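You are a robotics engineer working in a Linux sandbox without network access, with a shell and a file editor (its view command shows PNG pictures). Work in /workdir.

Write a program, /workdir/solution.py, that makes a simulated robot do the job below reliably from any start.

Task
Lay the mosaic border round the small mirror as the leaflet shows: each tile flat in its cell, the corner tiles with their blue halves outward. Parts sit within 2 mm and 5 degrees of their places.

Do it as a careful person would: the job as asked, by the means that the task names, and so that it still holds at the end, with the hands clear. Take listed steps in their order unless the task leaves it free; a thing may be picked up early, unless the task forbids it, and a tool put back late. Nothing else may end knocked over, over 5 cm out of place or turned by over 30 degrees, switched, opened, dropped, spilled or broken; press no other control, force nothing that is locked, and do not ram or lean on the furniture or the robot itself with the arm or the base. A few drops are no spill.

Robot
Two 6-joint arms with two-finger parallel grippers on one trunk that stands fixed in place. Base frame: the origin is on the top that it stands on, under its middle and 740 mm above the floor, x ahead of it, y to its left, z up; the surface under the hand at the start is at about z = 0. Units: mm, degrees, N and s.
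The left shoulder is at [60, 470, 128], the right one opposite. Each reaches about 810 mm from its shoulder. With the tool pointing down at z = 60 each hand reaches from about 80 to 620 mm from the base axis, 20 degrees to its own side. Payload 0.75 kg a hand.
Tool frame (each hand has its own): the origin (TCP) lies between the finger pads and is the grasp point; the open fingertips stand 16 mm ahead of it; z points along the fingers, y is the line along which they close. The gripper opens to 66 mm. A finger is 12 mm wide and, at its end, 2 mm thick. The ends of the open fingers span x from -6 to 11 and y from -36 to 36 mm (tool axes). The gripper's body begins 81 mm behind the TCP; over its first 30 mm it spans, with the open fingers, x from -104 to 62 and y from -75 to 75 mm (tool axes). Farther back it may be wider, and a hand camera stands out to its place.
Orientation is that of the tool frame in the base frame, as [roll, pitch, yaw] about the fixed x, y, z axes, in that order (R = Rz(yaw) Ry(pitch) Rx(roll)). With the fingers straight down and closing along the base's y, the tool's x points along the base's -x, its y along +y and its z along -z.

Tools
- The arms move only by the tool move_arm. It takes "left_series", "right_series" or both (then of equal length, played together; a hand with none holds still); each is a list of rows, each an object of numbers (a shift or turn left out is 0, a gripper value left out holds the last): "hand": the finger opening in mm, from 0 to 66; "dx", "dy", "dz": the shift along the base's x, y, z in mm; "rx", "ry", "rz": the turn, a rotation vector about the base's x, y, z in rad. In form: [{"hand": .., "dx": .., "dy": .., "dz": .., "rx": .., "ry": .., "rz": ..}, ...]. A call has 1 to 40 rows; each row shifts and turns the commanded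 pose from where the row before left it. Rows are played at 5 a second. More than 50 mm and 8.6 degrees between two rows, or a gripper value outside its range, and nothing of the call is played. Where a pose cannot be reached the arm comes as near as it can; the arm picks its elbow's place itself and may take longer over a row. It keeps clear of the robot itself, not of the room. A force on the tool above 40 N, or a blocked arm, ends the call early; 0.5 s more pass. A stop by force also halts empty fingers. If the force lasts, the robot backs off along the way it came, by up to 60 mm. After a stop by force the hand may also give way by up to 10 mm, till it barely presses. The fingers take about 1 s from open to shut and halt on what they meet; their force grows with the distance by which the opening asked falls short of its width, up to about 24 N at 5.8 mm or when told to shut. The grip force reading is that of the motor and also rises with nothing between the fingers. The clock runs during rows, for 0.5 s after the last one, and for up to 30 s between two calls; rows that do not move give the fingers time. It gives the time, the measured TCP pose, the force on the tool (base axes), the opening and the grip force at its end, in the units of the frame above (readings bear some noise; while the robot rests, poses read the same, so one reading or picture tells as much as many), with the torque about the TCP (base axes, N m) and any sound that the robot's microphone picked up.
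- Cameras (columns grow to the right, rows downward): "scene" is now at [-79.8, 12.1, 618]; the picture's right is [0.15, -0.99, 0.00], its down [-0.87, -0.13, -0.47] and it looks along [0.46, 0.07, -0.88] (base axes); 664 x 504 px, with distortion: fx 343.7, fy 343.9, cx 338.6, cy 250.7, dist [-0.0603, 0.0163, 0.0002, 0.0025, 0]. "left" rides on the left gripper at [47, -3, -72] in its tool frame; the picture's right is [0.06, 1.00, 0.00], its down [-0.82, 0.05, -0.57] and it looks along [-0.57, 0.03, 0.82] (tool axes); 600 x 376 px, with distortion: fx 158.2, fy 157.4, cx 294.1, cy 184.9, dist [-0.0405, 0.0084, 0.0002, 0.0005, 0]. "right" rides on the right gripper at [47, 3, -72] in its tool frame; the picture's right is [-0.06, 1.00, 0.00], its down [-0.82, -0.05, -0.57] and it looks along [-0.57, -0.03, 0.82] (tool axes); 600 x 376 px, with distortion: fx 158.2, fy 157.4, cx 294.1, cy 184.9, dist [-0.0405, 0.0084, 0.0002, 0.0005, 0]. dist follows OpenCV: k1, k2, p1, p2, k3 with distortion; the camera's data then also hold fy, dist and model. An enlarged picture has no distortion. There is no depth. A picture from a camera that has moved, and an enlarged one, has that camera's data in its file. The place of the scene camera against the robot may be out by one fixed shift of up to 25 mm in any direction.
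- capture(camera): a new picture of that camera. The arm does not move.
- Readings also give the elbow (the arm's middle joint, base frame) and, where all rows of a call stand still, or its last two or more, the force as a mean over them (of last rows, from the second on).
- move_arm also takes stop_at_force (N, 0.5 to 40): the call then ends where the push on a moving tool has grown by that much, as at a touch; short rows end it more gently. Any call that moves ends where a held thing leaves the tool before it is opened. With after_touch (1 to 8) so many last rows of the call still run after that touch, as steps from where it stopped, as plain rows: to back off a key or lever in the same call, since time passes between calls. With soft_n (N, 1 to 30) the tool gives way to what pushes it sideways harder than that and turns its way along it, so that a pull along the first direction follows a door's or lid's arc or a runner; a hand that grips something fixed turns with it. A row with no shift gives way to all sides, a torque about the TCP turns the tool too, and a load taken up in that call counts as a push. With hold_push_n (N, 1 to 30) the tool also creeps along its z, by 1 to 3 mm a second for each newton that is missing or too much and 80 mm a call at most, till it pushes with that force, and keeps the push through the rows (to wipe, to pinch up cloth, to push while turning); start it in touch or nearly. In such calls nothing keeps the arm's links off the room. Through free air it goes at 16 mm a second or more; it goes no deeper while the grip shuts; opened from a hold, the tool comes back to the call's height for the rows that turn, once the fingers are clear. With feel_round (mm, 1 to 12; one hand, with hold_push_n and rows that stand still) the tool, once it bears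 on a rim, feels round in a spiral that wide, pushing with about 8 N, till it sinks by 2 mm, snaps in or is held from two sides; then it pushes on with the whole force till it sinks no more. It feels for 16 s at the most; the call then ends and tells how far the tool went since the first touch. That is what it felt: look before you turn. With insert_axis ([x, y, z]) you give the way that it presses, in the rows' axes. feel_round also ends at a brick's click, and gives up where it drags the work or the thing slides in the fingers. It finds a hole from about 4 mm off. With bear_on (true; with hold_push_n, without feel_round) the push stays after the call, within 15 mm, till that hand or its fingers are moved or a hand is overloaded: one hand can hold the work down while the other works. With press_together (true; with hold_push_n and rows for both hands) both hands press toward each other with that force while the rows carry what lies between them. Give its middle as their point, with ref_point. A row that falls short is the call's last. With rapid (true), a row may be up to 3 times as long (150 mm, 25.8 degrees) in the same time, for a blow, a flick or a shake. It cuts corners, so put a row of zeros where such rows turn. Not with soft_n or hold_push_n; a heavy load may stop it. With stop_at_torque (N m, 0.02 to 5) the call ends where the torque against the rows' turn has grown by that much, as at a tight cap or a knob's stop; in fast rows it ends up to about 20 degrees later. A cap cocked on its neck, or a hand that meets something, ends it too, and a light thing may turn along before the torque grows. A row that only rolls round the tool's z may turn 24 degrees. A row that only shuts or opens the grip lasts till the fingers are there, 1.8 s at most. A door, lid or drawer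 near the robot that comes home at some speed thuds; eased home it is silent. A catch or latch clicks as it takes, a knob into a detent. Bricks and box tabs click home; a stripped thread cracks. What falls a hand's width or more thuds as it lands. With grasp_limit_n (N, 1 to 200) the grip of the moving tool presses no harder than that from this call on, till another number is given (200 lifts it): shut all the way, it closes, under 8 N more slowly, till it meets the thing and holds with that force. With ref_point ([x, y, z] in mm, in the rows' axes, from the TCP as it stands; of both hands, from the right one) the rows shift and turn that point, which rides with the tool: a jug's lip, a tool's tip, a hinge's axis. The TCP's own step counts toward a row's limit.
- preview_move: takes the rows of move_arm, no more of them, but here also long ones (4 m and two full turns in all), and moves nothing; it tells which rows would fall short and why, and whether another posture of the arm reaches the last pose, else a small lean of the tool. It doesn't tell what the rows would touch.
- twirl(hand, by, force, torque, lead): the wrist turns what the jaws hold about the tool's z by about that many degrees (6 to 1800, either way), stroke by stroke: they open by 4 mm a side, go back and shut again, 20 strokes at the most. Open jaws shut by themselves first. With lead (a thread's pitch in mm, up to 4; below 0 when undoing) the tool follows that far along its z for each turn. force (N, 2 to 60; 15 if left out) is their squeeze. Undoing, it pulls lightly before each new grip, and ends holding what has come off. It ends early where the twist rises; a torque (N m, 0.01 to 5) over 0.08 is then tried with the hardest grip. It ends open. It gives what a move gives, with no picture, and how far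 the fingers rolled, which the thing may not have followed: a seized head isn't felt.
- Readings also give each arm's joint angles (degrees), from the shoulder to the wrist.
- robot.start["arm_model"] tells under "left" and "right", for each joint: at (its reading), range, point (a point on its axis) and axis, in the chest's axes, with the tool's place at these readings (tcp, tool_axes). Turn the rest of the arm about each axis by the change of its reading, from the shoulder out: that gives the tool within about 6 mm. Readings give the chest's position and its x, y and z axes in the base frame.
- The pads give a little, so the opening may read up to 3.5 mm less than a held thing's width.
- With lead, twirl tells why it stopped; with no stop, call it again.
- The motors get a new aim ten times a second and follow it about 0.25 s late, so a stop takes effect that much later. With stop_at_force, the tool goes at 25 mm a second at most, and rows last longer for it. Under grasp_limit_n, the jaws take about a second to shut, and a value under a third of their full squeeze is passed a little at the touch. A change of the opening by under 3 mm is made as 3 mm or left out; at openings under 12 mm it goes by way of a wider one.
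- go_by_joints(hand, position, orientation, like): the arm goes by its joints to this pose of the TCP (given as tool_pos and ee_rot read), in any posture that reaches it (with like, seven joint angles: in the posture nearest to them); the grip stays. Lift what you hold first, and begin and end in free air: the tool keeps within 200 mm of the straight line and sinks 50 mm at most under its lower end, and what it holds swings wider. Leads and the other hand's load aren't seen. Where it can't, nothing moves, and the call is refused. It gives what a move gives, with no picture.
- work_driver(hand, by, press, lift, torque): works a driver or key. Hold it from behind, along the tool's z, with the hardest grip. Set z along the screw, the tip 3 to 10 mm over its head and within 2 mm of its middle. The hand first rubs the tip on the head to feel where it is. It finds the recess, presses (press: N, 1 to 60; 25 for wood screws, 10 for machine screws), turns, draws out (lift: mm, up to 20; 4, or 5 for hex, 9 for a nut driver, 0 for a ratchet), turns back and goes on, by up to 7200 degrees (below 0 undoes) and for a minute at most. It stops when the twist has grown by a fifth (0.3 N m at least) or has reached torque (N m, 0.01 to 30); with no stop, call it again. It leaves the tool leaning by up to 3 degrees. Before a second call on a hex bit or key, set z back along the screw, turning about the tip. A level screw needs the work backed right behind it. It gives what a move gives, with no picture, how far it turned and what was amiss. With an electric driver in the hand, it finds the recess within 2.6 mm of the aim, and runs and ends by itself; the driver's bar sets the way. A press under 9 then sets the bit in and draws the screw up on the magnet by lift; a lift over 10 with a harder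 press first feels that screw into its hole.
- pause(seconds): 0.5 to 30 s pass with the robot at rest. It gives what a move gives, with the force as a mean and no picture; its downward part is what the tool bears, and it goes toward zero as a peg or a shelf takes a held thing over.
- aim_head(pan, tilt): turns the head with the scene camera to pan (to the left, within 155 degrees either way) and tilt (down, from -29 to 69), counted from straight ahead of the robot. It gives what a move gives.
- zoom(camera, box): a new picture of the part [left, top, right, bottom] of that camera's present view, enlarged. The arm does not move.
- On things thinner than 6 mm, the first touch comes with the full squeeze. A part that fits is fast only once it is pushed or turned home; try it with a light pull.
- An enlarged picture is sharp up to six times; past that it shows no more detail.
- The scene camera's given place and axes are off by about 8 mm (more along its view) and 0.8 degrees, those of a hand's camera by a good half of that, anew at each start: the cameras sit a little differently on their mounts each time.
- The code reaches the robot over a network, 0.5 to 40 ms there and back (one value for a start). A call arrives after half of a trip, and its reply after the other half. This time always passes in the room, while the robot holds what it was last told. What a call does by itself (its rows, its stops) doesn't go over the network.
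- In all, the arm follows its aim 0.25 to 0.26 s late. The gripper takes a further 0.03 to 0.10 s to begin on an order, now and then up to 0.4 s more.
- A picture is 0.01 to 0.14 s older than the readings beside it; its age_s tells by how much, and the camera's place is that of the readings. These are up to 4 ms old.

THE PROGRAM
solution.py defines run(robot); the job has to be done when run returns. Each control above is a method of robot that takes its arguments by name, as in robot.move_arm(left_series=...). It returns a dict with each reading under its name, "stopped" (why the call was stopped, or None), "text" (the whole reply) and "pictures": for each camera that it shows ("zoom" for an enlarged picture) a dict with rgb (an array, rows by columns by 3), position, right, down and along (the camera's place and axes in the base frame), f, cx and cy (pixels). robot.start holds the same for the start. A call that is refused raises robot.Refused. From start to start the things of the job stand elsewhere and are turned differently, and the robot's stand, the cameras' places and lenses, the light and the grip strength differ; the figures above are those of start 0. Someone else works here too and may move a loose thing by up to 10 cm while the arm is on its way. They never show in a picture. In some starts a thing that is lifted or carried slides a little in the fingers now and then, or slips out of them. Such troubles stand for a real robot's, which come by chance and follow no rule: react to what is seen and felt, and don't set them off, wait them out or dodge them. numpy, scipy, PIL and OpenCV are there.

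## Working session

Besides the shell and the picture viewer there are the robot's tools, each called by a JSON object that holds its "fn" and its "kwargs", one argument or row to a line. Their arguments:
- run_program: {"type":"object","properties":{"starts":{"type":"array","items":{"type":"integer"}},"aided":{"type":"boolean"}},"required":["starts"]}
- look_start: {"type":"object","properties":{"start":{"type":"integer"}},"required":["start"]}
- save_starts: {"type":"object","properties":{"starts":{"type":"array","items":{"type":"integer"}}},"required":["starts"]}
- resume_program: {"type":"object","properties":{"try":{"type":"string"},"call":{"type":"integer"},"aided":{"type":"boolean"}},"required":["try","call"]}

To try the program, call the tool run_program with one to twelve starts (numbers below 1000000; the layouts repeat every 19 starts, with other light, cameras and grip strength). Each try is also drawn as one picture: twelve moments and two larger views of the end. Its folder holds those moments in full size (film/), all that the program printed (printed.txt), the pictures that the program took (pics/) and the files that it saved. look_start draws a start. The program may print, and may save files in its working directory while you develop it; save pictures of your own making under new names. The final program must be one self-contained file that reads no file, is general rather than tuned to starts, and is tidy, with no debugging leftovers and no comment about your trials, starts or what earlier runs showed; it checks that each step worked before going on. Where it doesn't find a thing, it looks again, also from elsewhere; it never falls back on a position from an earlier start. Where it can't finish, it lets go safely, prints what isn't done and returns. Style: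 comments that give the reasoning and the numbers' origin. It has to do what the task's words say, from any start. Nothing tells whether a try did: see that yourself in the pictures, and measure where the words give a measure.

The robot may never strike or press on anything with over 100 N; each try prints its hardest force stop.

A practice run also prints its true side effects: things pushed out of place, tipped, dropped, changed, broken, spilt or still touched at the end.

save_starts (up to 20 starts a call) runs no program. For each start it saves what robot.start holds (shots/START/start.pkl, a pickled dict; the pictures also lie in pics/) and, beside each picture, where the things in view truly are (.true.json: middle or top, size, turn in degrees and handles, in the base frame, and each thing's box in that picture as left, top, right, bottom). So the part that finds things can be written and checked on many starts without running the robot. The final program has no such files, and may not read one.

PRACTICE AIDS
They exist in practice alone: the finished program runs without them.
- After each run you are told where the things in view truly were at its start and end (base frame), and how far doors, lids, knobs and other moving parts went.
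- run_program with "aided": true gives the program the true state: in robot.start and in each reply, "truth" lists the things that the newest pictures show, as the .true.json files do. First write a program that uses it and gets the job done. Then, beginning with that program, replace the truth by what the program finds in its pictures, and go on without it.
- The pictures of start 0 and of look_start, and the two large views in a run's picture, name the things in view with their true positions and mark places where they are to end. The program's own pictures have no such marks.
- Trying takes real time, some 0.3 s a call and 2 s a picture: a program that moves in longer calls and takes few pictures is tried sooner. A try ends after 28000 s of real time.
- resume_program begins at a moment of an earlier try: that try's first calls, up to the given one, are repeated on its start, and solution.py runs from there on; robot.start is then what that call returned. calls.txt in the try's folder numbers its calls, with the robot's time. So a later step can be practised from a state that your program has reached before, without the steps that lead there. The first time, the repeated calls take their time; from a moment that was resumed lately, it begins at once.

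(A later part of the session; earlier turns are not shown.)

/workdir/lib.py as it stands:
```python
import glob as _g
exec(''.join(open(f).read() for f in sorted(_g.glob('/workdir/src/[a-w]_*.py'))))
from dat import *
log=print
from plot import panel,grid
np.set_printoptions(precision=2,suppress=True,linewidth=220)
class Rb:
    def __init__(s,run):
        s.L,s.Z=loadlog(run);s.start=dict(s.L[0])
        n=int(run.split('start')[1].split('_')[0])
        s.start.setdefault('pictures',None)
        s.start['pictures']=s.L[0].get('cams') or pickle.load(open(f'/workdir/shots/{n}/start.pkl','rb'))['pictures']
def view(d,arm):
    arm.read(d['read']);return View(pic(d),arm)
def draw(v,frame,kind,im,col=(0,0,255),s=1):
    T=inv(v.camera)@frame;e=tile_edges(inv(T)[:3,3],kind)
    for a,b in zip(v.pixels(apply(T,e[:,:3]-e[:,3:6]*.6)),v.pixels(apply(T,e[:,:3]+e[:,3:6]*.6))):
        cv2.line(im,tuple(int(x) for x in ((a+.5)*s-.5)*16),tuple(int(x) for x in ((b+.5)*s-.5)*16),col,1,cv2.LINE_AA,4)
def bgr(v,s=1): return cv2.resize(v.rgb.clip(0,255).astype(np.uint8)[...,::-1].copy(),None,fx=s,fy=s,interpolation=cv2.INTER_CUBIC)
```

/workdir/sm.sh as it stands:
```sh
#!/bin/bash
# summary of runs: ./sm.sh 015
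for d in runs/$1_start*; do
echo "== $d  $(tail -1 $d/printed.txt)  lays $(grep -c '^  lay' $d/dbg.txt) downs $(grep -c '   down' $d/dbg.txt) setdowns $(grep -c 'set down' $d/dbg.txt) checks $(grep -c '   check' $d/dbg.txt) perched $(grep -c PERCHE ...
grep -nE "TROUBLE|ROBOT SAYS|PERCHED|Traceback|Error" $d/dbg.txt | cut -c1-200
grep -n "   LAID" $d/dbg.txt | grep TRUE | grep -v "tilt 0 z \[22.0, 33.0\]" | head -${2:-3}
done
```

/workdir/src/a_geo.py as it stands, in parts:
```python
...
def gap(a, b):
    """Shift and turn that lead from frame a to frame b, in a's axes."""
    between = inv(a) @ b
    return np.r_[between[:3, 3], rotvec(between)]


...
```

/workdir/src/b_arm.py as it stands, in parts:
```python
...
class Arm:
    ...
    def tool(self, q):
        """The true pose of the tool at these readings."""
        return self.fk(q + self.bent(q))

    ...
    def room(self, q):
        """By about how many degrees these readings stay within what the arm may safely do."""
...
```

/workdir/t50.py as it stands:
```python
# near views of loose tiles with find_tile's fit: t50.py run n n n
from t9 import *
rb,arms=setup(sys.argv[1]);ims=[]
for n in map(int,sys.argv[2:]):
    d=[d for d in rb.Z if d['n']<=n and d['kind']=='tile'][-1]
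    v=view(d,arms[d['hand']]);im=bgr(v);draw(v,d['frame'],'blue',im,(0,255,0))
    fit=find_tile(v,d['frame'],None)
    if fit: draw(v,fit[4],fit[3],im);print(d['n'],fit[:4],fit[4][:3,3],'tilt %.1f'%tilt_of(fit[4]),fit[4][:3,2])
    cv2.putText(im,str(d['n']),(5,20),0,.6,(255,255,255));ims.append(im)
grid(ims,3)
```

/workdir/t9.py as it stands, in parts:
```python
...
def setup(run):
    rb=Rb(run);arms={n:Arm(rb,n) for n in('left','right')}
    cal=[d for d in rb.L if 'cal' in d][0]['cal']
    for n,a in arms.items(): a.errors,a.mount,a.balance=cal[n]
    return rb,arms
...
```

{"fn": "run_program", "kwargs": {
  "starts": [32,34,35,29,37,20,24,26],
  "aided": true
}}

```text
start 32: the program ran to its end; ended at 1691 s after 1366 calls; force stops 0; side effects: none; picture: runs/021_start32/film.png
truly, at the start (base frame, mm): small mirror board middle [285.0, 58.0, 17.0], turned -90.0 degrees; two-colour corner tile middle [159.0, 306.0, 13.0], turned -23.0 degrees; two-colour corner tile middle [355.0, -163.0, 16.0], turned -91.0 degrees; two-colour corner tile middle [343.0, -97.0, 16.0], turned -111.0 degrees; two-colour corner tile middle [193.0, 389.0, 12.0], turned -94.0 degrees; teal mosaic tile middle [260.0, 232.0, 16.0], turned -66.0 degrees; yellow mosaic tile middle [411.0, 381.0, 13.0], turned 24.0 degrees; blue mosaic tile middle [393.0, -108.0, 16.0], turned 113.0 degrees; teal mosaic tile middle [371.0, -233.0, 16.0], turned 90.0 degrees; blue mosaic tile middle [331.0, 302.0, 16.0], turned -83.0 degrees; white mosaic tile middle [345.0, 223.0, 16.0], turned -41.0 degrees; teal mosaic tile middle [204.0, -255.0, 16.0], turned 75.0 degrees; blue mosaic tile middle [285.0, 279.0, 16.0], turned -86.0 degrees; yellow mosaic tile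 middle [212.0, -74.0, 16.0], turned 59.0 degrees; blue mosaic tile middle [201.0, -198.0, 16.0], turned -176.0 degrees; folded pyjama top middle [280.0, -407.0, 31.0], turned -89.0 degrees
truly, at the end (base frame, mm): small mirror board middle [285.0, 58.0, 17.0], turned -90.0 degrees; two-colour corner tile middle [347.0, 136.0, 28.0], turned -180.0 degrees; two-colour corner tile middle [347.0, -20.0, 28.0], turned 90.0 degrees; two-colour corner tile middle [223.0, -19.0, 28.0], turned 0.0 degrees; two-colour corner tile middle [222.0, 136.0, 28.0], turned -90.0 degrees; teal mosaic tile middle [223.0, 11.0, 28.0], turned -90.0 degrees; yellow mosaic tile middle [315.0, -19.0, 28.0], turned 180.0 degrees; blue mosaic tile middle [285.0, -20.0, 28.0], turned -180.0 degrees; teal mosaic tile middle [223.0, 104.0, 28.0], turned 90.0 degrees; yellow mosaic tile middle [254.0, 136.0, 28.0], turned 180.0 degrees; blue mosaic tile middle [223.0, 43.0, 28.0], turned -180.0 degrees; white mosaic tile middle [254.0, -19.0, 28.0], turned -180.0 degrees; teal mosaic tile middle [347.0, 104.0, 28.0], turned 0.0 degrees; yellow mosaic tile middle [223.0, 74.0, 28.0], turned -180.0 degrees; blue mosaic tile middle [347.0, 73.0, 28.0], turned 0.0 degrees; teal mosaic tile middle [347.0, 12.0, 28.0], turned -90.0 degrees
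The border is laid.

start 34: the program ran to its end; ended at 928 s after 783 calls; force stops 0; side effects: none; picture: runs/021_start34/film.png
truly, at the start (base frame, mm): small mirror board middle [292.0, 19.0, 17.0], turned -20.0 degrees; two-colour corner tile middle [452.0, 257.0, 16.0], turned -168.0 degrees; two-colour corner tile middle [405.0, -213.0, 16.0], turned -91.0 degrees; two-colour corner tile middle [328.0, -191.0, 16.0], turned 6.0 degrees; two-colour corner tile middle [262.0, 343.0, 12.0], turned -79.0 degrees; teal mosaic tile middle [405.0, 229.0, 16.0], turned 88.0 degrees; yellow mosaic tile middle [347.0, 338.0, 13.0], turned -14.0 degrees; blue mosaic tile middle [429.0, -161.0, 16.0], turned -62.0 degrees; teal mosaic tile middle [448.0, -294.0, 16.0], turned -179.0 degrees; yellow mosaic tile middle [130.0, 157.0, 6.0], turned -2.0 degrees; blue mosaic tile middle [200.0, 259.0, 11.0], turned 105.0 degrees; white mosaic tile middle [420.0, 183.0, 16.0], turned 93.0 degrees; teal mosaic tile middle [207.0, -264.0, 12.0], turned -53.0 degrees; yellow mosaic tile middle [218.0, -142.0, 16.0], turned -170.0 degrees; blue mosaic tile middle [335.0, 229.0, 16.0], turned -86.0 degrees; teal mosaic tile middle [305.0, 162.0, 16.0], turned -157.0 degrees
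truly, at the end (base frame, mm): small mirror board middle [292.0, 17.0, 17.0], turned -20.0 degrees; two-colour corner tile middle [241.0, 102.0, 28.0], turned -110.0 degrees; two-colour corner tile middle [343.0, -68.0, 28.0], turned 70.0 degrees; two-colour corner tile middle [197.0, -15.0, 28.0], turned -20.0 degrees; two-colour corner tile middle [387.0, 49.0, 28.0], turned 160.0 degrees; teal mosaic tile middle [356.0, 60.0, 28.0], turned 160.0 degrees; yellow mosaic tile middle [375.0, 19.0, 28.0], turned 160.0 degrees; blue mosaic tile middle [364.0, -10.0, 28.0], turned -110.0 degrees; teal mosaic tile middle [314.0, -57.0, 28.0], turned 70.0 degrees; yellow mosaic tile middle [327.0, 70.0, 28.0], turned -20.0 degrees; blue mosaic tile middle [285.0, -46.0, 28.0], turned 160.0 degrees; white mosaic tile middle [354.0, -38.0, 28.0], turned 160.0 degrees; teal mosaic tile middle [227.0, -25.0, 28.0], turned -20.0 degrees; yellow mosaic tile middle [209.0, 14.0, 28.0], turned -20.0 degrees; blue mosaic tile middle [299.0, 80.0, 28.0], turned 160.0 degrees; teal mosaic tile middle [270.0, 91.0, 28.0], turned -20.0 degrees
The border is laid.

start 35: the program ran to its end; ended at 1019 s after 860 calls; force stops 0; side effects: none; picture: runs/021_start35/film.png
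truly, at the start (base frame, mm): small mirror board middle [335.0, 8.0, 17.0], turned -90.0 degrees; two-colour corner tile middle [377.0, 300.0, 16.0], turned 78.0 degrees; two-colour corner tile middle [405.0, -213.0, 16.0], turned -91.0 degrees; two-colour corner tile middle [335.0, -213.0, 16.0], turned -81.0 degrees; two-colour corner tile middle [238.0, 318.0, 16.0], turned 54.0 degrees; teal mosaic tile middle [405.0, 229.0, 16.0], turned 88.0 degrees; yellow mosaic tile middle [462.0, 298.0, 13.0], turned 17.0 degrees; blue mosaic tile middle [417.0, -135.0, 16.0], turned 33.0 degrees; teal mosaic tile middle [449.0, -297.0, 16.0], turned 20.0 degrees; blue mosaic tile middle [238.0, 193.0, 16.0], turned -165.0 degrees; white mosaic tile middle [419.0, 182.0, 16.0], turned -46.0 degrees; teal mosaic tile middle [208.0, -235.0, 13.0], turned 157.0 degrees; yellow mosaic tile middle [335.0, -124.0, 16.0], turned -18.0 degrees; blue mosaic tile middle [335.0, 229.0, 16.0], turned -86.0 degrees; yellow mosaic tile middle [210.0, 97.0, 13.0], turned -3.0 degrees; blue mosaic tile middle [234.0, -184.0, 16.0], turned 167.0 degrees
truly, at the end (base frame, mm): small mirror board middle [335.0, 8.0, 17.0], turned -90.0 degrees; two-colour corner tile middle [396.0, 86.0, 28.0], turned 180.0 degrees; two-colour corner tile middle [397.0, -69.0, 28.0], turned 90.0 degrees; two-colour corner tile middle [273.0, -69.0, 28.0], turned 0.0 degrees; two-colour corner tile middle [273.0, 86.0, 28.0], turned -90.0 degrees; teal mosaic tile middle [396.0, 55.0, 28.0], turned 90.0 degrees; yellow mosaic tile middle [304.0, 86.0, 28.0], turned 91.0 degrees; blue mosaic tile middle [335.0, -69.0, 28.0], turned 90.0 degrees; teal mosaic tile middle [397.0, -39.0, 28.0], turned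 180.0 degrees; yellow mosaic tile middle [273.0, 23.0, 28.0], turned 0.0 degrees; blue mosaic tile middle [397.0, 24.0, 28.0], turned 0.0 degrees; white mosaic tile middle [366.0, 86.0, 28.0], turned 90.0 degrees; teal mosaic tile middle [273.0, 54.0, 28.0], turned -180.0 degrees; yellow mosaic tile middle [365.0, -69.0, 28.0], turned 180.0 degrees; blue mosaic tile middle [273.0, -7.0, 28.0], turned 90.0 degrees; yellow mosaic tile middle [397.0, -8.0, 28.0], turned -90.0 degrees
The border is laid.

start 29: the program ran to its end; ended at 988 s after 857 calls; force stops 0; side effects: none; picture: runs/021_start29/film.png
truly, at the start (base frame, mm): small mirror board middle [216.0, -14.0, 17.0], turned -172.0 degrees; two-colour corner tile middle [454.0, 339.0, 13.0], turned 153.0 degrees; two-colour corner tile middle [405.0, -213.0, 16.0], turned -91.0 degrees; two-colour corner tile middle [332.0, -181.0, 16.0], turned 5.0 degrees; two-colour corner tile middle [256.0, 330.0, 16.0], turned 120.0 degrees; teal mosaic tile middle [333.0, 214.0, 16.0], turned -79.0 degrees; yellow mosaic tile middle [333.0, 324.0, 16.0], turned 49.0 degrees; blue mosaic tile middle [386.0, -137.0, 16.0], turned 145.0 degrees; teal mosaic tile middle [434.0, -312.0, 16.0], turned 89.0 degrees; yellow mosaic tile middle [305.0, 140.0, 16.0], turned -34.0 degrees; blue mosaic tile middle [252.0, 185.0, 16.0], turned -84.0 degrees; white mosaic tile middle [405.0, 163.0, 16.0], turned 7.0 degrees; teal mosaic tile middle [314.0, -266.0, 16.0], turned -47.0 degrees; yellow mosaic tile middle [384.0, 23.0, 16.0], turned -148.0 degrees; blue mosaic tile middle [423.0, 87.0, 16.0], turned -39.0 degrees; teal mosaic tile middle [203.0, 138.0, 11.0], turned -79.0 degrees
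truly, at the end (base frame, mm): small mirror board middle [216.0, -14.0, 17.0], turned -172.0 degrees; two-colour corner tile middle [149.0, -86.0, 27.0], turned 8.0 degrees; two-colour corner tile middle [131.0, 36.0, 27.0], turned -82.0 degrees; two-colour corner tile middle [301.0, -64.0, 28.0], turned 98.0 degrees; two-colour corner tile middle [283.0, 58.0, 28.0], turned -172.0 degrees; teal mosaic tile middle [180.0, -82.0, 28.0], turned 8.0 degrees; yellow mosaic tile middle [210.0, -78.0, 28.0], turned -82.0 degrees; blue mosaic tile middle [241.0, -74.0, 28.0], turned 8.0 degrees; teal mosaic tile middle [270.0, -68.0, 28.0], turned -172.0 degrees; yellow mosaic tile middle [144.0, -55.0, 27.0], turned -172.0 degrees; blue mosaic tile middle [139.0, -25.0, 27.0], turned 8.0 degrees; white mosaic tile middle [297.0, -33.0, 28.0], turned 98.0 degrees; teal mosaic tile middle [253.0, 54.0, 28.0], turned -172.0 degrees; yellow mosaic tile middle [222.0, 49.0, 28.0], turned 8.0 degrees; blue mosaic tile middle [292.0, -2.0, 28.0], turned 8.0 degrees; teal mosaic tile middle [162.0, 40.0, 27.0], turned 98.0 degrees
The border is laid.

start 37: the program ran to its end; ended at 989 s after 879 calls; force stops 0; side effects: none; picture: runs/021_start37/film.png
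truly, at the start (base frame, mm): small mirror board middle [197.0, 24.0, 16.0], turned -170.0 degrees; two-colour corner tile middle [248.0, 262.0, 16.0], turned 173.0 degrees; two-colour corner tile middle [382.0, -215.0, 16.0], turned -110.0 degrees; two-colour corner tile middle [427.0, -99.0, 16.0], turned 118.0 degrees; two-colour corner tile middle [361.0, 340.0, 12.0], turned 2.0 degrees; teal mosaic tile middle [414.0, 210.0, 16.0], turned 106.0 degrees; yellow mosaic tile middle [208.0, 318.0, 12.0], turned 95.0 degrees; blue mosaic tile middle [405.0, -147.0, 16.0], turned 172.0 degrees; teal mosaic tile middle [439.0, -242.0, 16.0], turned -1.0 degrees; yellow mosaic tile middle [378.0, 83.0, 16.0], turned -151.0 degrees; blue mosaic tile middle [241.0, 204.0, 16.0], turned 57.0 degrees; white mosaic tile middle [432.0, 49.0, 16.0], turned -115.0 degrees; teal mosaic tile middle [291.0, -220.0, 16.0], turned 136.0 degrees; yellow mosaic tile middle [283.0, -123.0, 16.0], turned 149.0 degrees; blue mosaic tile middle [428.0, -27.0, 16.0], turned 97.0 degrees; teal mosaic tile middle [335.0, 163.0, 16.0], turned -99.0 degrees
truly, at the end (base frame, mm): small mirror board middle [197.0, 24.0, 16.0], turned -170.0 degrees; two-colour corner tile middle [261.0, 99.0, 31.0], turned -170.0 degrees; two-colour corner tile middle [131.0, -51.0, 21.0], turned 10.0 degrees; two-colour corner tile middle [109.0, 71.0, 19.0], turned -80.0 degrees; two-colour corner tile middle [283.0, -24.0, 33.0], turned 100.0 degrees; teal mosaic tile middle [230.0, 93.0, 29.0], turned -80.0 degrees; yellow mosaic tile middle [192.0, -40.0, 26.0], turned -170.0 degrees; blue mosaic tile middle [272.0, 37.0, 32.0], turned -170.0 degrees; teal mosaic tile middle [253.0, -28.0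, 30.0], turned -170.0 degrees; yellow mosaic tile middle [200.0, 88.0, 26.0], turned 10.0 degrees; blue mosaic tile middle [120.0, 10.0, 20.0], turned -169.0 degrees; white mosaic tile middle [277.0, 8.0, 32.0], turned -80.0 degrees; teal mosaic tile middle [161.0, -46.0, 23.0], turned 10.0 degrees; yellow mosaic tile middle [125.0, -20.0, 21.0], turned 100.0 degrees; blue mosaic tile middle [222.0, -34.0, 28.0], turned -170.0 degrees; teal mosaic tile middle [139.0, 77.0, 22.0], turned -170.0 degrees
The border is laid.

start 20: the program ran to its end; ended at 1068 s after 928 calls; force stops 0; side effects: none; picture: runs/021_start20/film.png
truly, at the start (base frame, mm): small mirror board middle [285.0, 58.0, 17.0], turned -90.0 degrees; two-colour corner tile middle [170.0, 363.0, 16.0], turned -12.0 degrees; two-colour corner tile middle [355.0, -163.0, 16.0], turned -91.0 degrees; two-colour corner tile middle [285.0, -163.0, 16.0], turned -81.0 degrees; two-colour corner tile middle [281.0, 330.0, 16.0], turned 69.0 degrees; teal mosaic tile middle [385.0, 260.0, 16.0], turned 168.0 degrees; yellow mosaic tile middle [151.0, 297.0, 11.0], turned 15.0 degrees; blue mosaic tile middle [381.0, -105.0, 16.0], turned 18.0 degrees; teal mosaic tile middle [411.0, -231.0, 13.0], turned -92.0 degrees; yellow mosaic tile middle [148.0, 118.0, 11.0], turned 129.0 degrees; blue mosaic tile middle [225.0, 288.0, 16.0], turned -70.0 degrees; white mosaic tile middle [366.0, 202.0, 16.0], turned 173.0 degrees; teal mosaic tile middle [251.0, -255.0, 16.0], turned -116.0 degrees; yellow mosaic tile middle [264.0, -107.0, 16.0], turned 50.0 degrees; blue mosaic tile middle [285.0, 279.0, 16.0], turned -86.0 degrees; teal mosaic tile middle [131.0, 203.0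, 6.0], turned -93.0 degrees
truly, at the end (base frame, mm): small mirror board middle [285.0, 58.0, 17.0], turned -90.0 degrees; two-colour corner tile middle [347.0, 136.0, 28.0], turned 180.0 degrees; two-colour corner tile middle [347.0, -19.0, 28.0], turned 90.0 degrees; two-colour corner tile middle [223.0, 135.0, 28.0], turned -90.0 degrees; two-colour corner tile middle [223.0, -19.0, 28.0], turned 0.0 degrees; teal mosaic tile middle [347.0, 12.0, 28.0], turned 180.0 degrees; yellow mosaic tile middle [255.0, 136.0, 28.0], turned -90.0 degrees; blue mosaic tile middle [286.0, -20.0, 28.0], turned 90.0 degrees; teal mosaic tile middle [348.0, 104.0, 28.0], turned 0.0 degrees; yellow mosaic tile middle [316.0, -19.0, 28.0], turned -180.0 degrees; blue mosaic tile middle [223.0, 43.0, 28.0], turned -90.0 degrees; white mosaic tile middle [317.0, 136.0, 28.0], turned -90.0 degrees; teal mosaic tile middle [223.0, 104.0, 28.0], turned 180.0 degrees; yellow mosaic tile middle [223.0, 73.0, 28.0], turned 90.0 degrees; blue mosaic tile middle [347.0, 74.0, 28.0], turned 90.0 degrees; teal mosaic tile middle [223.0, 12.0, 28.0], turned -90.0 degrees
The border is laid.

start 24: the program ran to its end; ended at 875 s after 752 calls; force stops 0; side effects: none; picture: runs/021_start24/film.png
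truly, at the start (base frame, mm): small mirror board middle [335.0, 8.0, 17.0], turned -90.0 degrees; two-colour corner tile middle [387.0, 322.0, 16.0], turned -93.0 degrees; two-colour corner tile middle [405.0, -213.0, 16.0], turned -91.0 degrees; two-colour corner tile middle [335.0, -213.0, 16.0], turned -81.0 degrees; two-colour corner tile middle [298.0, 290.0, 16.0], turned -104.0 degrees; teal mosaic tile middle [417.0, 213.0, 16.0], turned -139.0 degrees; yellow mosaic tile middle [219.0, 343.0, 12.0], turned -58.0 degrees; blue mosaic tile middle [408.0, -165.0, 16.0], turned -176.0 degrees; teal mosaic tile middle [466.0, -267.0, 12.0], turned -138.0 degrees; yellow mosaic tile middle [216.0, -7.0, 16.0], turned 14.0 degrees; blue mosaic tile middle [265.0, 229.0, 16.0], turned -87.0 degrees; white mosaic tile middle [405.0, 163.0, 16.0], turned 7.0 degrees; teal mosaic tile middle [393.0, -282.0, 16.0], turned 91.0 degrees; yellow mosaic tile middle [143.0, -13.0, 6.0], turned 121.0 degrees; blue mosaic tile middle [335.0, 229.0, 16.0], turned -86.0 degrees; teal mosaic tile middle [219.0, 173.0, 16.0], turned -125.0 degrees
truly, at the end (base frame, mm): small mirror board middle [335.0, 8.0, 17.0], turned -90.0 degrees; two-colour corner tile middle [273.0, 86.0, 28.0], turned -90.0 degrees; two-colour corner tile middle [273.0, -70.0, 28.0], turned 0.0 degrees; two-colour corner tile middle [397.0, -69.0, 28.0], turned 90.0 degrees; two-colour corner tile middle [397.0, 86.0, 28.0], turned 180.0 degrees; teal mosaic tile middle [397.0, 54.0, 28.0], turned 90.0 degrees; yellow mosaic tile middle [304.0, 86.0, 28.0], turned 90.0 degrees; blue mosaic tile middle [273.0, -8.0, 28.0], turned 0.0 degrees; teal mosaic tile middle [272.0, -39.0, 28.0], turned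 0.0 degrees; yellow mosaic tile middle [272.0, 24.0, 28.0], turned 90.0 degrees; blue mosaic tile middle [334.0, 86.0, 28.0], turned 0.0 degrees; white mosaic tile middle [367.0, 86.0, 28.0], turned -180.0 degrees; teal mosaic tile middle [397.0, -39.0, 28.0], turned 90.0 degrees; yellow mosaic tile middle [397.0, -7.0, 28.0], turned 90.0 degrees; blue mosaic tile middle [397.0, 24.0, 28.0], turned -90.0 degrees; teal mosaic tile middle [272.0, 54.0, 28.0], turned 90.0 degrees
The border is laid.

start 26: the program ran to its end; ended at 896 s after 767 calls; force stops 0; side effects: none; picture: runs/021_start26/film.png
truly, at the start (base frame, mm): small mirror board middle [335.0, 8.0, 17.0], turned -90.0 degrees; two-colour corner tile middle [412.0, 317.0, 16.0], turned -75.0 degrees; two-colour corner tile middle [412.0, -120.0, 16.0], turned -84.0 degrees; two-colour corner tile middle [335.0, -213.0, 16.0], turned -81.0 degrees; two-colour corner tile middle [472.0, 333.0, 6.0], turned -162.0 degrees; teal mosaic tile middle [405.0, 229.0, 16.0], turned 88.0 degrees; yellow mosaic tile middle [232.0, 277.0, 16.0], turned 79.0 degrees; blue mosaic tile middle [446.0, -164.0, 16.0], turned 173.0 degrees; teal mosaic tile middle [391.0, -282.0, 16.0], turned -12.0 degrees; blue mosaic tile middle [231.0, 207.0, 16.0], turned 56.0 degrees; white mosaic tile middle [405.0, 163.0, 16.0], turned 7.0 degrees; teal mosaic tile middle [465.0, -300.0, 12.0], turned 147.0 degrees; yellow mosaic tile middle [221.0, -110.0, 16.0], turned 72.0 degrees; blue mosaic tile middle [331.0, 218.0, 16.0], turned -156.0 degrees; teal mosaic tile middle [200.0, 27.0, 10.0], turned -172.0 degrees; yellow mosaic tile middle [339.0, -140.0, 16.0], turned -42.0 degrees
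truly, at the end (base frame, mm): small mirror board middle [335.0, 8.0, 17.0], turned -90.0 degrees; two-colour corner tile middle [397.0, 86.0, 28.0], turned -180.0 degrees; two-colour corner tile middle [273.0, -69.0, 28.0], turned 0.0 degrees; two-colour corner tile middle [397.0, -70.0, 28.0], turned 90.0 degrees; two-colour corner tile middle [273.0, 86.0, 28.0], turned -90.0 degrees; teal mosaic tile middle [397.0, 54.0, 28.0], turned -90.0 degrees; yellow mosaic tile middle [304.0, 85.0, 28.0], turned -90.0 degrees; blue mosaic tile middle [334.0, -70.0, 28.0], turned -90.0 degrees; teal mosaic tile middle [397.0, -39.0, 28.0], turned 0.0 degrees; yellow mosaic tile middle [397.0, -7.0, 28.0], turned 180.0 degrees; blue mosaic tile middle [335.0, 85.0, 28.0], turned -90.0 degrees; white mosaic tile middle [366.0, 85.0, 28.0], turned 89.0 degrees; teal mosaic tile middle [273.0, -38.0, 28.0], turned -180.0 degrees; yellow mosaic tile middle [273.0, 23.0, 28.0], turned 180.0 degrees; blue mosaic tile middle [397.0, 24.0, 28.0], turned -90.0 degrees; teal mosaic tile middle [272.0, 54.0, 28.0], turned -90.0 degrees
The border is laid.
```

```bash
cd /workdir && ./sm.sh 021 1 | cut -c1-150
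```

```text
== runs/021_start20  The border is laid.  lays 18 downs 26 setdowns 5 checks 21 perched 0
221:TROUBLE the tile isn't where it was call 304
247:TROUBLE the tile isn't where it was call 332
== runs/021_start24  The border is laid.  lays 18 downs 20 setdowns 2 checks 25 perched 0
== runs/021_start26  The border is laid.  lays 18 downs 21 setdowns 3 checks 23 perched 0
422:TROUBLE the tile is of another kind call 527
== runs/021_start29  The border is laid.  lays 18 downs 22 setdowns 2 checks 22 perched 0
70:TROUBLE the tile is of another kind call 123
97:TROUBLE the tile isn't where it was call 157
427:   LAID (0, 1) TRUE yellow d 8 tilt 5 z [14.0, 28.0]
== runs/021_start32  The border is laid.  lays 18 downs 19 setdowns 5 checks 24 perched 0
129:ROBOT SAYS 183 None | .3] / right_elbow: [106.0, -461.0, 430.1] / left joints allow a turn about the tool's z of: [40.0, -170.0] / chest position:
130:TROUBLE the hand doesn't get to its place call 188
134:TROUBLE the hand doesn't get to its place call 196
137:TROUBLE the tile isn't where it was call 200
164:ROBOT SAYS 247 None | .5] / right_elbow: [105.0, -462.0, 430.1] / left joints allow a turn about the tool's z of: [310.0, -30.0] / chest position:
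165:TROUBLE the hand doesn't get to its place call 252
193:ROBOT SAYS 302 None | .7] / right_elbow: [103.1, -462.0, 431.2] / left joints allow a turn about the tool's z of: [40.0, -170.0] / chest position:
194:TROUBLE the hand doesn't get to its place call 307
197:TROUBLE the tile isn't where it was call 311
222:ROBOT SAYS 346 None | .4] / right_elbow: [106.0, -461.0, 430.0] / left joints allow a turn about the tool's z of: [310.0, -30.0] / chest position:
223:TROUBLE the hand doesn't get to its place call 351
251:ROBOT SAYS 401 None | 2.8] / right_elbow: [104.9, -461.0, 429.9] / left joints allow a turn about the tool's z of: [0.0, -160.0] / chest position:
252:TROUBLE the hand doesn't get to its place call 406
276:TROUBLE the tile isn't where it was call 450
282:ROBOT SAYS 456 None | .2] / right_elbow: [100.9, -462.1, 431.1] / left joints allow a turn about the tool's z of: [310.0, -30.0] / chest position:
283:TROUBLE the hand doesn't get to its place call 461
310:ROBOT SAYS 497 None | .6] / right_elbow: [105.0, -461.0, 430.3] / left joints allow a turn about the tool's z of: [40.0, -170.0] / chest position:
311:TROUBLE the hand doesn't get to its place call 502
338:ROBOT SAYS 549 None | .7] / right_elbow: [105.0, -461.9, 431.1] / left joints allow a turn about the tool's z of: [310.0, -30.0] / chest position:
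339:TROUBLE the hand doesn't get to its place call 554
366:ROBOT SAYS 604 None | 3.1] / right_elbow: [101.9, -461.9, 430.9] / left joints allow a turn about the tool's z of: [0.0, -160.0] / chest position:
367:TROUBLE the hand doesn't get to its place call 609
392:ROBOT SAYS 642 None | .5] / right_elbow: [106.0, -460.9, 430.0] / left joints allow a turn about the tool's z of: [310.0, -30.0] / chest position:
393:TROUBLE the hand doesn't get to its place call 647
843:TROUBLE the tile isn't where it was call 1199
846:TROUBLE the tile isn't where it was call 1202
884:TROUBLE the tile isn't where it was call 1240
887:TROUBLE the tile isn't where it was call 1243
895:TROUBLE the tile has moved call 1251
898:TROUBLE the tile isn't where it was call 1254
== runs/021_start34  The border is laid.  lays 18 downs 20 setdowns 4 checks 22 perched 0
== runs/021_start35  The border is laid.  lays 19 downs 21 setdowns 5 checks 26 perched 0
68:TROUBLE the tile isn't where it was call 102
122:TROUBLE the tile isn't where it was call 177
434:TROUBLE the hand doesn't get to its place call 546
623:TROUBLE the tile isn't where it was call 748
626:TROUBLE the tile isn't where it was call 751
== runs/021_start37  The border is laid.  lays 18 downs 27 setdowns 2 checks 21 perched 0
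216:TROUBLE the tile isn't where it was call 336
313:TROUBLE the tile isn't where it was call 435
65:   LAID (5, 4) TRUE two-colour d 3 tilt 4 z [24.0, 38.0]
```

```bash
cd /workdir && sed -n '122,137p;160,166p;189,194p;218,223p;247,252p;278,283p;388,393p;412,430p;838,905p' runs/021_start32/dbg.txt | grep -vE "board change|   mark|   low|   lie|ROBOT" | cut -c1-150; echo; sed -n '424,440p;618,628p' runs/021_start35/dbg.txt | cut -c1-150
```

```text
   LAID (5, 0) TRUE two-colour d 5 tilt 0 z [22.0, 33.0]
corner [196.59 385.65  14.6 ] call 176
  plan left 1.8 True tool yaw 178 tilt 10
   tile corner [197.8  386.85  12.02] yaw 87.0 tilt 33.3 borne 0.95 sure 1.00 TRUE two-colour d 5 tilt 33 z [0.0, 25.0]
  plan left 8.7 False tool yaw -93 tilt 17
   tile corner [198.73 386.68  14.16] yaw 86.8 tilt 33.7 borne 0.93 sure 1.00 TRUE two-colour d 6 tilt 33 z [0.0, 25.0]
   again [198.97 386.42  13.75] yaw 86.8 tilt 33.8 borne 0.90
TROUBLE the hand doesn't get to its place call 188
corner [198.97 386.42  13.75] call 189
  plan left 10.9 False tool yaw -93 tilt 16
   again [198.45 386.81  14.31] yaw 86.8 tilt 34.0 borne 0.92
TROUBLE the hand doesn't get to its place call 196
corner [508.81 -81.57  14.6 ] call 197
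  plan right 4.1 False tool yaw 177 tilt 10
TROUBLE the tile isn't where it was call 200
  plan left 1.9 True tool yaw 178 tilt 10
   tile corner [197.86 386.61  12.2 ] yaw 87.0 tilt 33.3 borne 0.95 sure 1.00 TRUE two-colour d 5 tilt 33 z [0.0, 25.0]
  plan left 10.9 False tool yaw 87 tilt 17
   tile corner [198.67 386.89  13.63] yaw 86.9 tilt 33.5 borne 0.93 sure 1.00 TRUE two-colour d 6 tilt 33 z [0.0, 25.0]
TROUBLE the hand doesn't get to its place call 252
   board [287.25  55.44  23.8 ] 89.7 0.6 (285, 311)
   tile corner [197.74 386.55  11.86] yaw 87.0 tilt 33.4 borne 0.95 sure 1.00 TRUE two-colour d 5 tilt 33 z [0.0, 25.0]
  plan left 12.7 False tool yaw -93 tilt 17
   tile corner [198.74 386.46  14.29] yaw 86.8 tilt 33.8 borne 0.92 sure 1.00 TRUE two-colour d 6 tilt 33 z [0.0, 25.0]
   again [198.91 386.48  13.94] yaw 86.8 tilt 33.8 borne 0.90
TROUBLE the hand doesn't get to its place call 307
  plan left 2.0 True tool yaw 179 tilt 10
   tile corner [197.63 386.72  11.96] yaw 86.9 tilt 33.4 borne 0.95 sure 1.00 TRUE two-colour d 5 tilt 33 z [0.0, 25.0]
  plan left 12.9 False tool yaw 87 tilt 17
   tile corner [198.4  386.96  13.69] yaw 86.9 tilt 33.4 borne 0.94 sure 1.00 TRUE two-colour d 6 tilt 33 z [0.0, 25.0]
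TROUBLE the hand doesn't get to its place call 351
   tile corner [197.69 386.58  11.86] yaw 87.0 tilt 33.3 borne 0.95 sure 1.00 TRUE two-colour d 5 tilt 33 z [0.0, 25.0]
  plan left 14.7 False tool yaw -93 tilt 17
   tile corner [198.63 386.77  14.1 ] yaw 86.8 tilt 33.8 borne 0.92 sure 1.00 TRUE two-colour d 6 tilt 33 z [0.0, 25.0]
   again [198.91 386.65  13.89] yaw 86.7 tilt 33.9 borne 0.91
TROUBLE the hand doesn't get to its place call 406
  plan left 2.0 True tool yaw 180 tilt 10
   tile corner [197.95 386.76  12.09] yaw 86.9 tilt 33.4 borne 0.95 sure 1.00 TRUE two-colour d 5 tilt 33 z [0.0, 25.0]
  plan left 14.9 False tool yaw 87 tilt 17
   tile corner [198.59 386.75  13.62] yaw 87.0 tilt 33.4 borne 0.93 sure 1.00 TRUE two-colour d 6 tilt 33 z [0.0, 25.0]
TROUBLE the hand doesn't get to its place call 461
  plan left 1.8 True tool yaw -179 tilt 10
   tile corner [197.72 386.59  11.99] yaw 87.0 tilt 33.4 borne 0.95 sure 1.00 TRUE two-colour d 5 tilt 33 z [0.0, 25.0]
  plan left 19.0 False tool yaw 87 tilt 17
   tile corner [198.38 386.72  13.88] yaw 86.9 tilt 33.4 borne 0.93 sure 1.00 TRUE two-colour d 6 tilt 33 z [0.0, 25.0]
TROUBLE the hand doesn't get to its place call 647
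  loose yellow [127. 153.] 3.9 TRUE yellow d 4 tilt 0 z [0.0, 11.0]
  loose yellow [414. 377.] 1.0 TRUE yellow d 5 tilt 45 z [0.0, 27.0]
corner [196.34 386.47  14.67] call 689
  plan left 2.1 True tool yaw -179 tilt 10
   tile corner [197.65 386.51  11.87] yaw 87.0 tilt 33.4 borne 0.95 sure 1.00 TRUE two-colour d 5 tilt 33 z [0.0, 25.0]
  plan left 19.6 False tool yaw -6 tilt 35
   tile corner [199.08 387.69  15.01] yaw 86.3 tilt 32.2 borne 0.96 sure 1.00 TRUE two-colour d 6 tilt 33 z [0.0, 25.0]
   again [199.52 387.59  13.92] yaw 86.8 tilt 32.3 borne 0.83
   gripped 26.8 off [-0.85 -0.91  0.41]
   held [ 2.44  0.05 14.54] change [ 0.05 -0.45 -0.04] [-0.68  0.01 -0.06] borne 0.80 open 26.8
  set down at [198.   201.    14.93] 0.0
corner [194.31 202.7   14.93] call 704
  plan left 0.1 True tool yaw 0 tilt 0
   tile corner [193.86 202.96  16.69] yaw -0.2 tilt 0.6 borne 0.96 sure 1.00 TRUE two-colour d 5 tilt 0 z [10.0, 21.0]
   again [194.33 202.72  16.34] yaw -0.1 tilt 0.0 borne 0.93
   gripped 26.8 off [0.1  0.23 1.49]
   held [ 1.5   0.14 14.69] change [ 0.39  0.14 -1.18] [ 0.04 -0.43 -0.08] borne 0.86 open 26.8
  lay (5, 4) 0
   held [ 1.61  0.07 14.25] change [-0.11 -0.08  0.43] [ 0.02 -0.2  -0.15] borne 0.93 open 26.8
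   check (5, 2) [ 0.41  0.   -0.09] yaw -0.1 tilt 0.4 True True TRUE yellow d 35 tilt 0 z [22.0, 33.0]
   LAID (5, 2) TRUE yellow d 35 tilt 0 z [22.0, 33.0]
white [263.15 -26.99  28.67] call 1197
  plan left 0.2 True tool yaw -177 tilt 0
TROUBLE the tile isn't where it was call 1199
white [263.15 -26.99  28.67] call 1200
  plan left 0.2 True tool yaw 3 tilt 0
TROUBLE the tile isn't where it was call 1202
white [347.46 219.02  14.67] call 1203
  plan left 0.2 True tool yaw -41 tilt 0
   tile white [349.58 219.39  15.21] yaw 48.4 tilt 0.8 borne 0.97 sure 1.00 TRUE white d 6 tilt 0 z [10.0, 21.0]
   again [349.91 219.24  15.62] yaw 48.4 tilt 0.0 borne 0.91
   gripped 26.8 off [0.08 0.26 2.02]
      fits 0.74 ['0.78']
   held [ 1.26  0.1  14.09] change [ 0.1  -0.64 -1.11] [-0.28  0.04  0.08] borne 0.74 open 26.8
  lay (0, 3) 2
   held [ 1.02  0.21 14.34] change [ 0.11 -0.23 -0.25] [0.02 0.02 0.06] borne 0.84 open 26.8
   held [ 1.56  0.15 14.05] change [-0.06  0.54  0.29] [-0.19  0.04 -0.01] borne 0.76 open 26.8
      fits 0.75 ['0.79']
   held [ 1.17  0.2  14.35] change [ 0.05 -0.39 -0.3 ] [ 0.04 -0.03 -0.05] borne 0.75 open 26.8
      fits 0.73 ['0.74']
   held [ 1.56  0.14 14.02] change [-0.06  0.38  0.33] [-0.03  0.03  0.04] borne 0.73 open 26.8
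   held [ 1.5   0.14 13.85] change [-0.   -0.05  0.17] [-0.1  -0.04 -0.06] borne 0.82 open 26.8
   down [ 0.66  0.37  0.21  0.63 -1.25  0.02] out 0.79 top 0.68 push -1.9
   check (0, 3) [ 0.51  0.36 -0.04] yaw -0.2 tilt 0.3 True True TRUE white d 3 tilt 0 z [22.0, 33.0]
   LAID (0, 3) TRUE white d 3 tilt 0 z [22.0, 33.0]
white [ 155.14 -168.91   14.67] call 1238
  plan left 3.0 True tool yaw -96 tilt 20
TROUBLE the tile isn't where it was call 1240
white [274.05 135.19  28.67] call 1241
  plan left 7.5 True tool yaw 2 tilt 0
TROUBLE the tile isn't where it was call 1243
white [ 155.14 -168.91   14.67] call 1244
  plan left 3.3 True tool yaw 84 tilt 20
   tile white [ 154.93 -167.05    9.16] yaw -7.2 tilt 22.4 borne 0.93 sure 1.00 TRUE white d 1 tilt 24 z [0.0, 23.0]
  plan right 4.0 False tool yaw -7 tilt 12
   tile white [ 154.96 -168.48   10.69] yaw -6.9 tilt 25.4 borne 1.00 sure 1.00 TRUE white d 3 tilt 24 z [0.0, 23.0]
   again [ 156.7  -168.86    9.15] yaw -7.5 tilt 27.1 borne 0.64
   tile white [ 158.21 -168.95    9.21] yaw -8.2 tilt 50.1 borne 0.84 sure 1.00 TRUE white d 5 tilt 24 z [0.0, 23.0]
TROUBLE the tile has moved call 1251
white [ 304.72 -285.3    14.67] call 1252
  plan right 3.2 False tool yaw -7 tilt 0
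TROUBLE the tile isn't where it was call 1254
   board [287.82  55.06  23.52] 89.7 0.3 (234, 234)
  mat [286.  57.] [649. 239.] 89.6 top 9.2
  loose white [ 155. -169.] 1.0 TRUE two-colour d 165 tilt 0 z [22.0, 33.0]
  loose white [ 248. -428.] 0.4 TRUE white d 409 tilt 0 z [22.0, 33.0]
white [ 155.16 -168.9    14.52] call 1270
  plan left 3.3 True tool yaw 84 tilt 20
   tile white [ 154.78 -167.13    9.01] yaw -7.2 tilt 22.4 borne 0.94 sure 1.00 TRUE white d 1 tilt 24 z [0.0, 23.0]

   again [160.49 105.43   5.36] yaw 44.5 tilt 0.0 borne 0.77
   gripped 27.0 off [ 0.15 -0.34  0.74]
   held [ 0.95  0.35 16.15] change [-0.35  0.87 -1.89] [-0.52 -0.04  0.06] borne 0.82 open 27.0
  lay (3, 4) 3
   held [ 1.16  0.16 15.79] change [ 0.19 -0.21  0.36] [ 0.1   0.02 -0.02] borne 0.78 open 27.0
   board change [0.78 0.23 0.39] [-0.05  0.25 -0.14] z -0.1 50 50
   mark (5, 4) [-0.32  0.39] was [-0.32  0.39] 0.00 0.0
   mark (1, 4) [-0.24 -0.43] was [-0.23 -0.32] 1.00 16.7
   mark (4, 4) [ 0.42 -0.15] was [ 0.42 -0.15] 0.00 0.0
   mark (5, 3) [-0.07 -0.49] was [-0.07 -0.49] 0.00 0.0
TROUBLE the hand doesn't get to its place call 546
   board [328.7    9.38  24.37] -89.9 0.2 (212, 251)
  set down at [162.   102.     5.32] 0.0
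   board [328.63   9.37  23.75] -90.0 0.2 (260, 295)
  mat [328.   9.] [237. 648.] 0.0 top 9.3
  loose blue [328. 231.] 3.0 TRUE blue d 8 tilt 0 z [10.0, 21.0]
  loose blue [231. 195.] 2.0 TRUE blue d 7 tilt 0 z [10.0, 21.0]
   lie (0, 2) [1.13 1.07 1.14] yaw -0.0 tilt 0.7 0.98 blue 1.00
   check (0, 2) [0.09 0.57 0.08] yaw 0.6 tilt 0.7 True True TRUE yellow d 23 tilt 0 z [22.0, 33.0]
   LAID (0, 2) TRUE yellow d 24 tilt 0 z [22.0, 33.0]
white [300.57 -73.59  28.75] call 745
  plan right 0.4 True tool yaw 175 tilt 0
TROUBLE the tile isn't where it was call 748
white [300.57 -73.59  28.75] call 749
  plan right 0.2 True tool yaw -5 tilt 0
TROUBLE the tile isn't where it was call 751
white [ 277.45 -162.33   14.75] call 752
  plan right 0.2 True tool yaw 161 tilt 0
```

```bash
cd /workdir && python3 - <<'EOF'
from t9 import *
rb,arms=setup('021_start35')
for d in rb.L[538:549]:
    if 'goal' in d:
        a=arms[d['hand']];print(d['n'],d['rows'],d['goal'].round(1),(d['q']-d['goal']).round(2),gap(a.tool(d['q']),a.tool(d['goal']))[:3],'room %.1f'%a.room(d['goal']),a.tool(d['q'])[:3,3],d[d['hand']+'_ft_force'])
    else: print(d['n'],d['tag'])
EOF
python3 t50.py 021_start32 1239 1246 1248 1250 1253 1198
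```

```text
538 zoom
539 25 [ 54.9  54.7  33.    1.6  90.1 -33. ] [-0.03 -0.08 -0.56  0.15  0.43  0.03] [ 0.5  -0.1   3.73] room 7.0 [390.35  -7.63  68.15] [9.3, -12.0, 0.9]
540 zoom
541 2 [ 54.9  55.9  31.7   1.5  90.5 -33. ] [ 0.09  0.06  0.02  0.01 -0.56  0.05] [ 2.02 -0.28 -0.76] room 5.7 [390.95 -10.52  58.58] [1.3, -1.2, 2.4]
542 2 [ 54.9  55.9  31.7   1.5  90.5 -33. ] [-0.06  0.05 -1.15 -0.03  0.72 -0.07] [ 0.58 -1.3   5.56] room 5.7 [391.95  -9.04  64.9 ] [-3.5, 4.6, -2.9]
543 2 [ 54.9  55.9  31.7   1.5  90.5 -33. ] [ 0.06 -0.05  0.73  0.02 -0.45  0.  ] [-0.29  1.   -3.36] room 5.7 [389.66  -8.21  55.97] [10.0, -15.2, 0.4]
544 2 [ 54.9  55.9  31.7   1.5  90.5 -33. ] [-0.03 -0.06  0.44 -0.03 -0.41 -0.07] [-0.18 -0.38 -1.69] room 5.7 [391.04  -8.32  57.64] [1.8, -2.8, 2.2]
545 2 [ 54.9  55.9  31.7   1.5  90.5 -33. ] [ 0.01 -0.07  0.88  0.03 -0.58 -0.05] [-0.58  0.61 -3.96] room 5.7 [390.05  -7.91  55.37] [3.9, -4.8, 2.8]
546 2 [ 55.   52.6  32.6   1.5  89.9 -33.1] [ 0.02 -1.    1.25 -0.06 -0.42  0.03] [-1.27  0.85  3.57] room 6.6 [390.89  -9.08  91.57] [10.3, -13.4, 1.8]
547 6 [59.4 42.5 39.5  1.4 96.1  1.7] [-0.04  0.27 -0.05  0.06 -0.1  -0.16] [ 0.59 -0.17 -2.25] room 13.5 [334.28  -0.31 147.75] [6.9, -11.8, 1.7]
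548 zoom
1239 (np.float64(22.006924983287856), np.float64(0.734699035018201), np.float64(1.0), 'white') [ 154.04 -174.54    5.03] tilt 29.5 [-0.34 -0.35  0.87]
1245 (np.float64(29.474904903342132), np.float64(0.9317310729649206), np.float64(1.0), 'white') [ 154.93 -167.05    9.16] tilt 22.4 [-0.38  0.01  0.92]
1248 (np.float64(30.329896279565403), np.float64(0.9978092587364189), np.float64(1.0), 'white') [ 154.96 -168.48   10.69] tilt 25.4 [-0.43 -0.01  0.9 ]
1250 (np.float64(26.27454355460486), np.float64(0.8374865751354372), np.float64(1.0), 'white') [ 158.21 -168.95    9.21] tilt 50.1 [-0.77  0.05  0.64]
```

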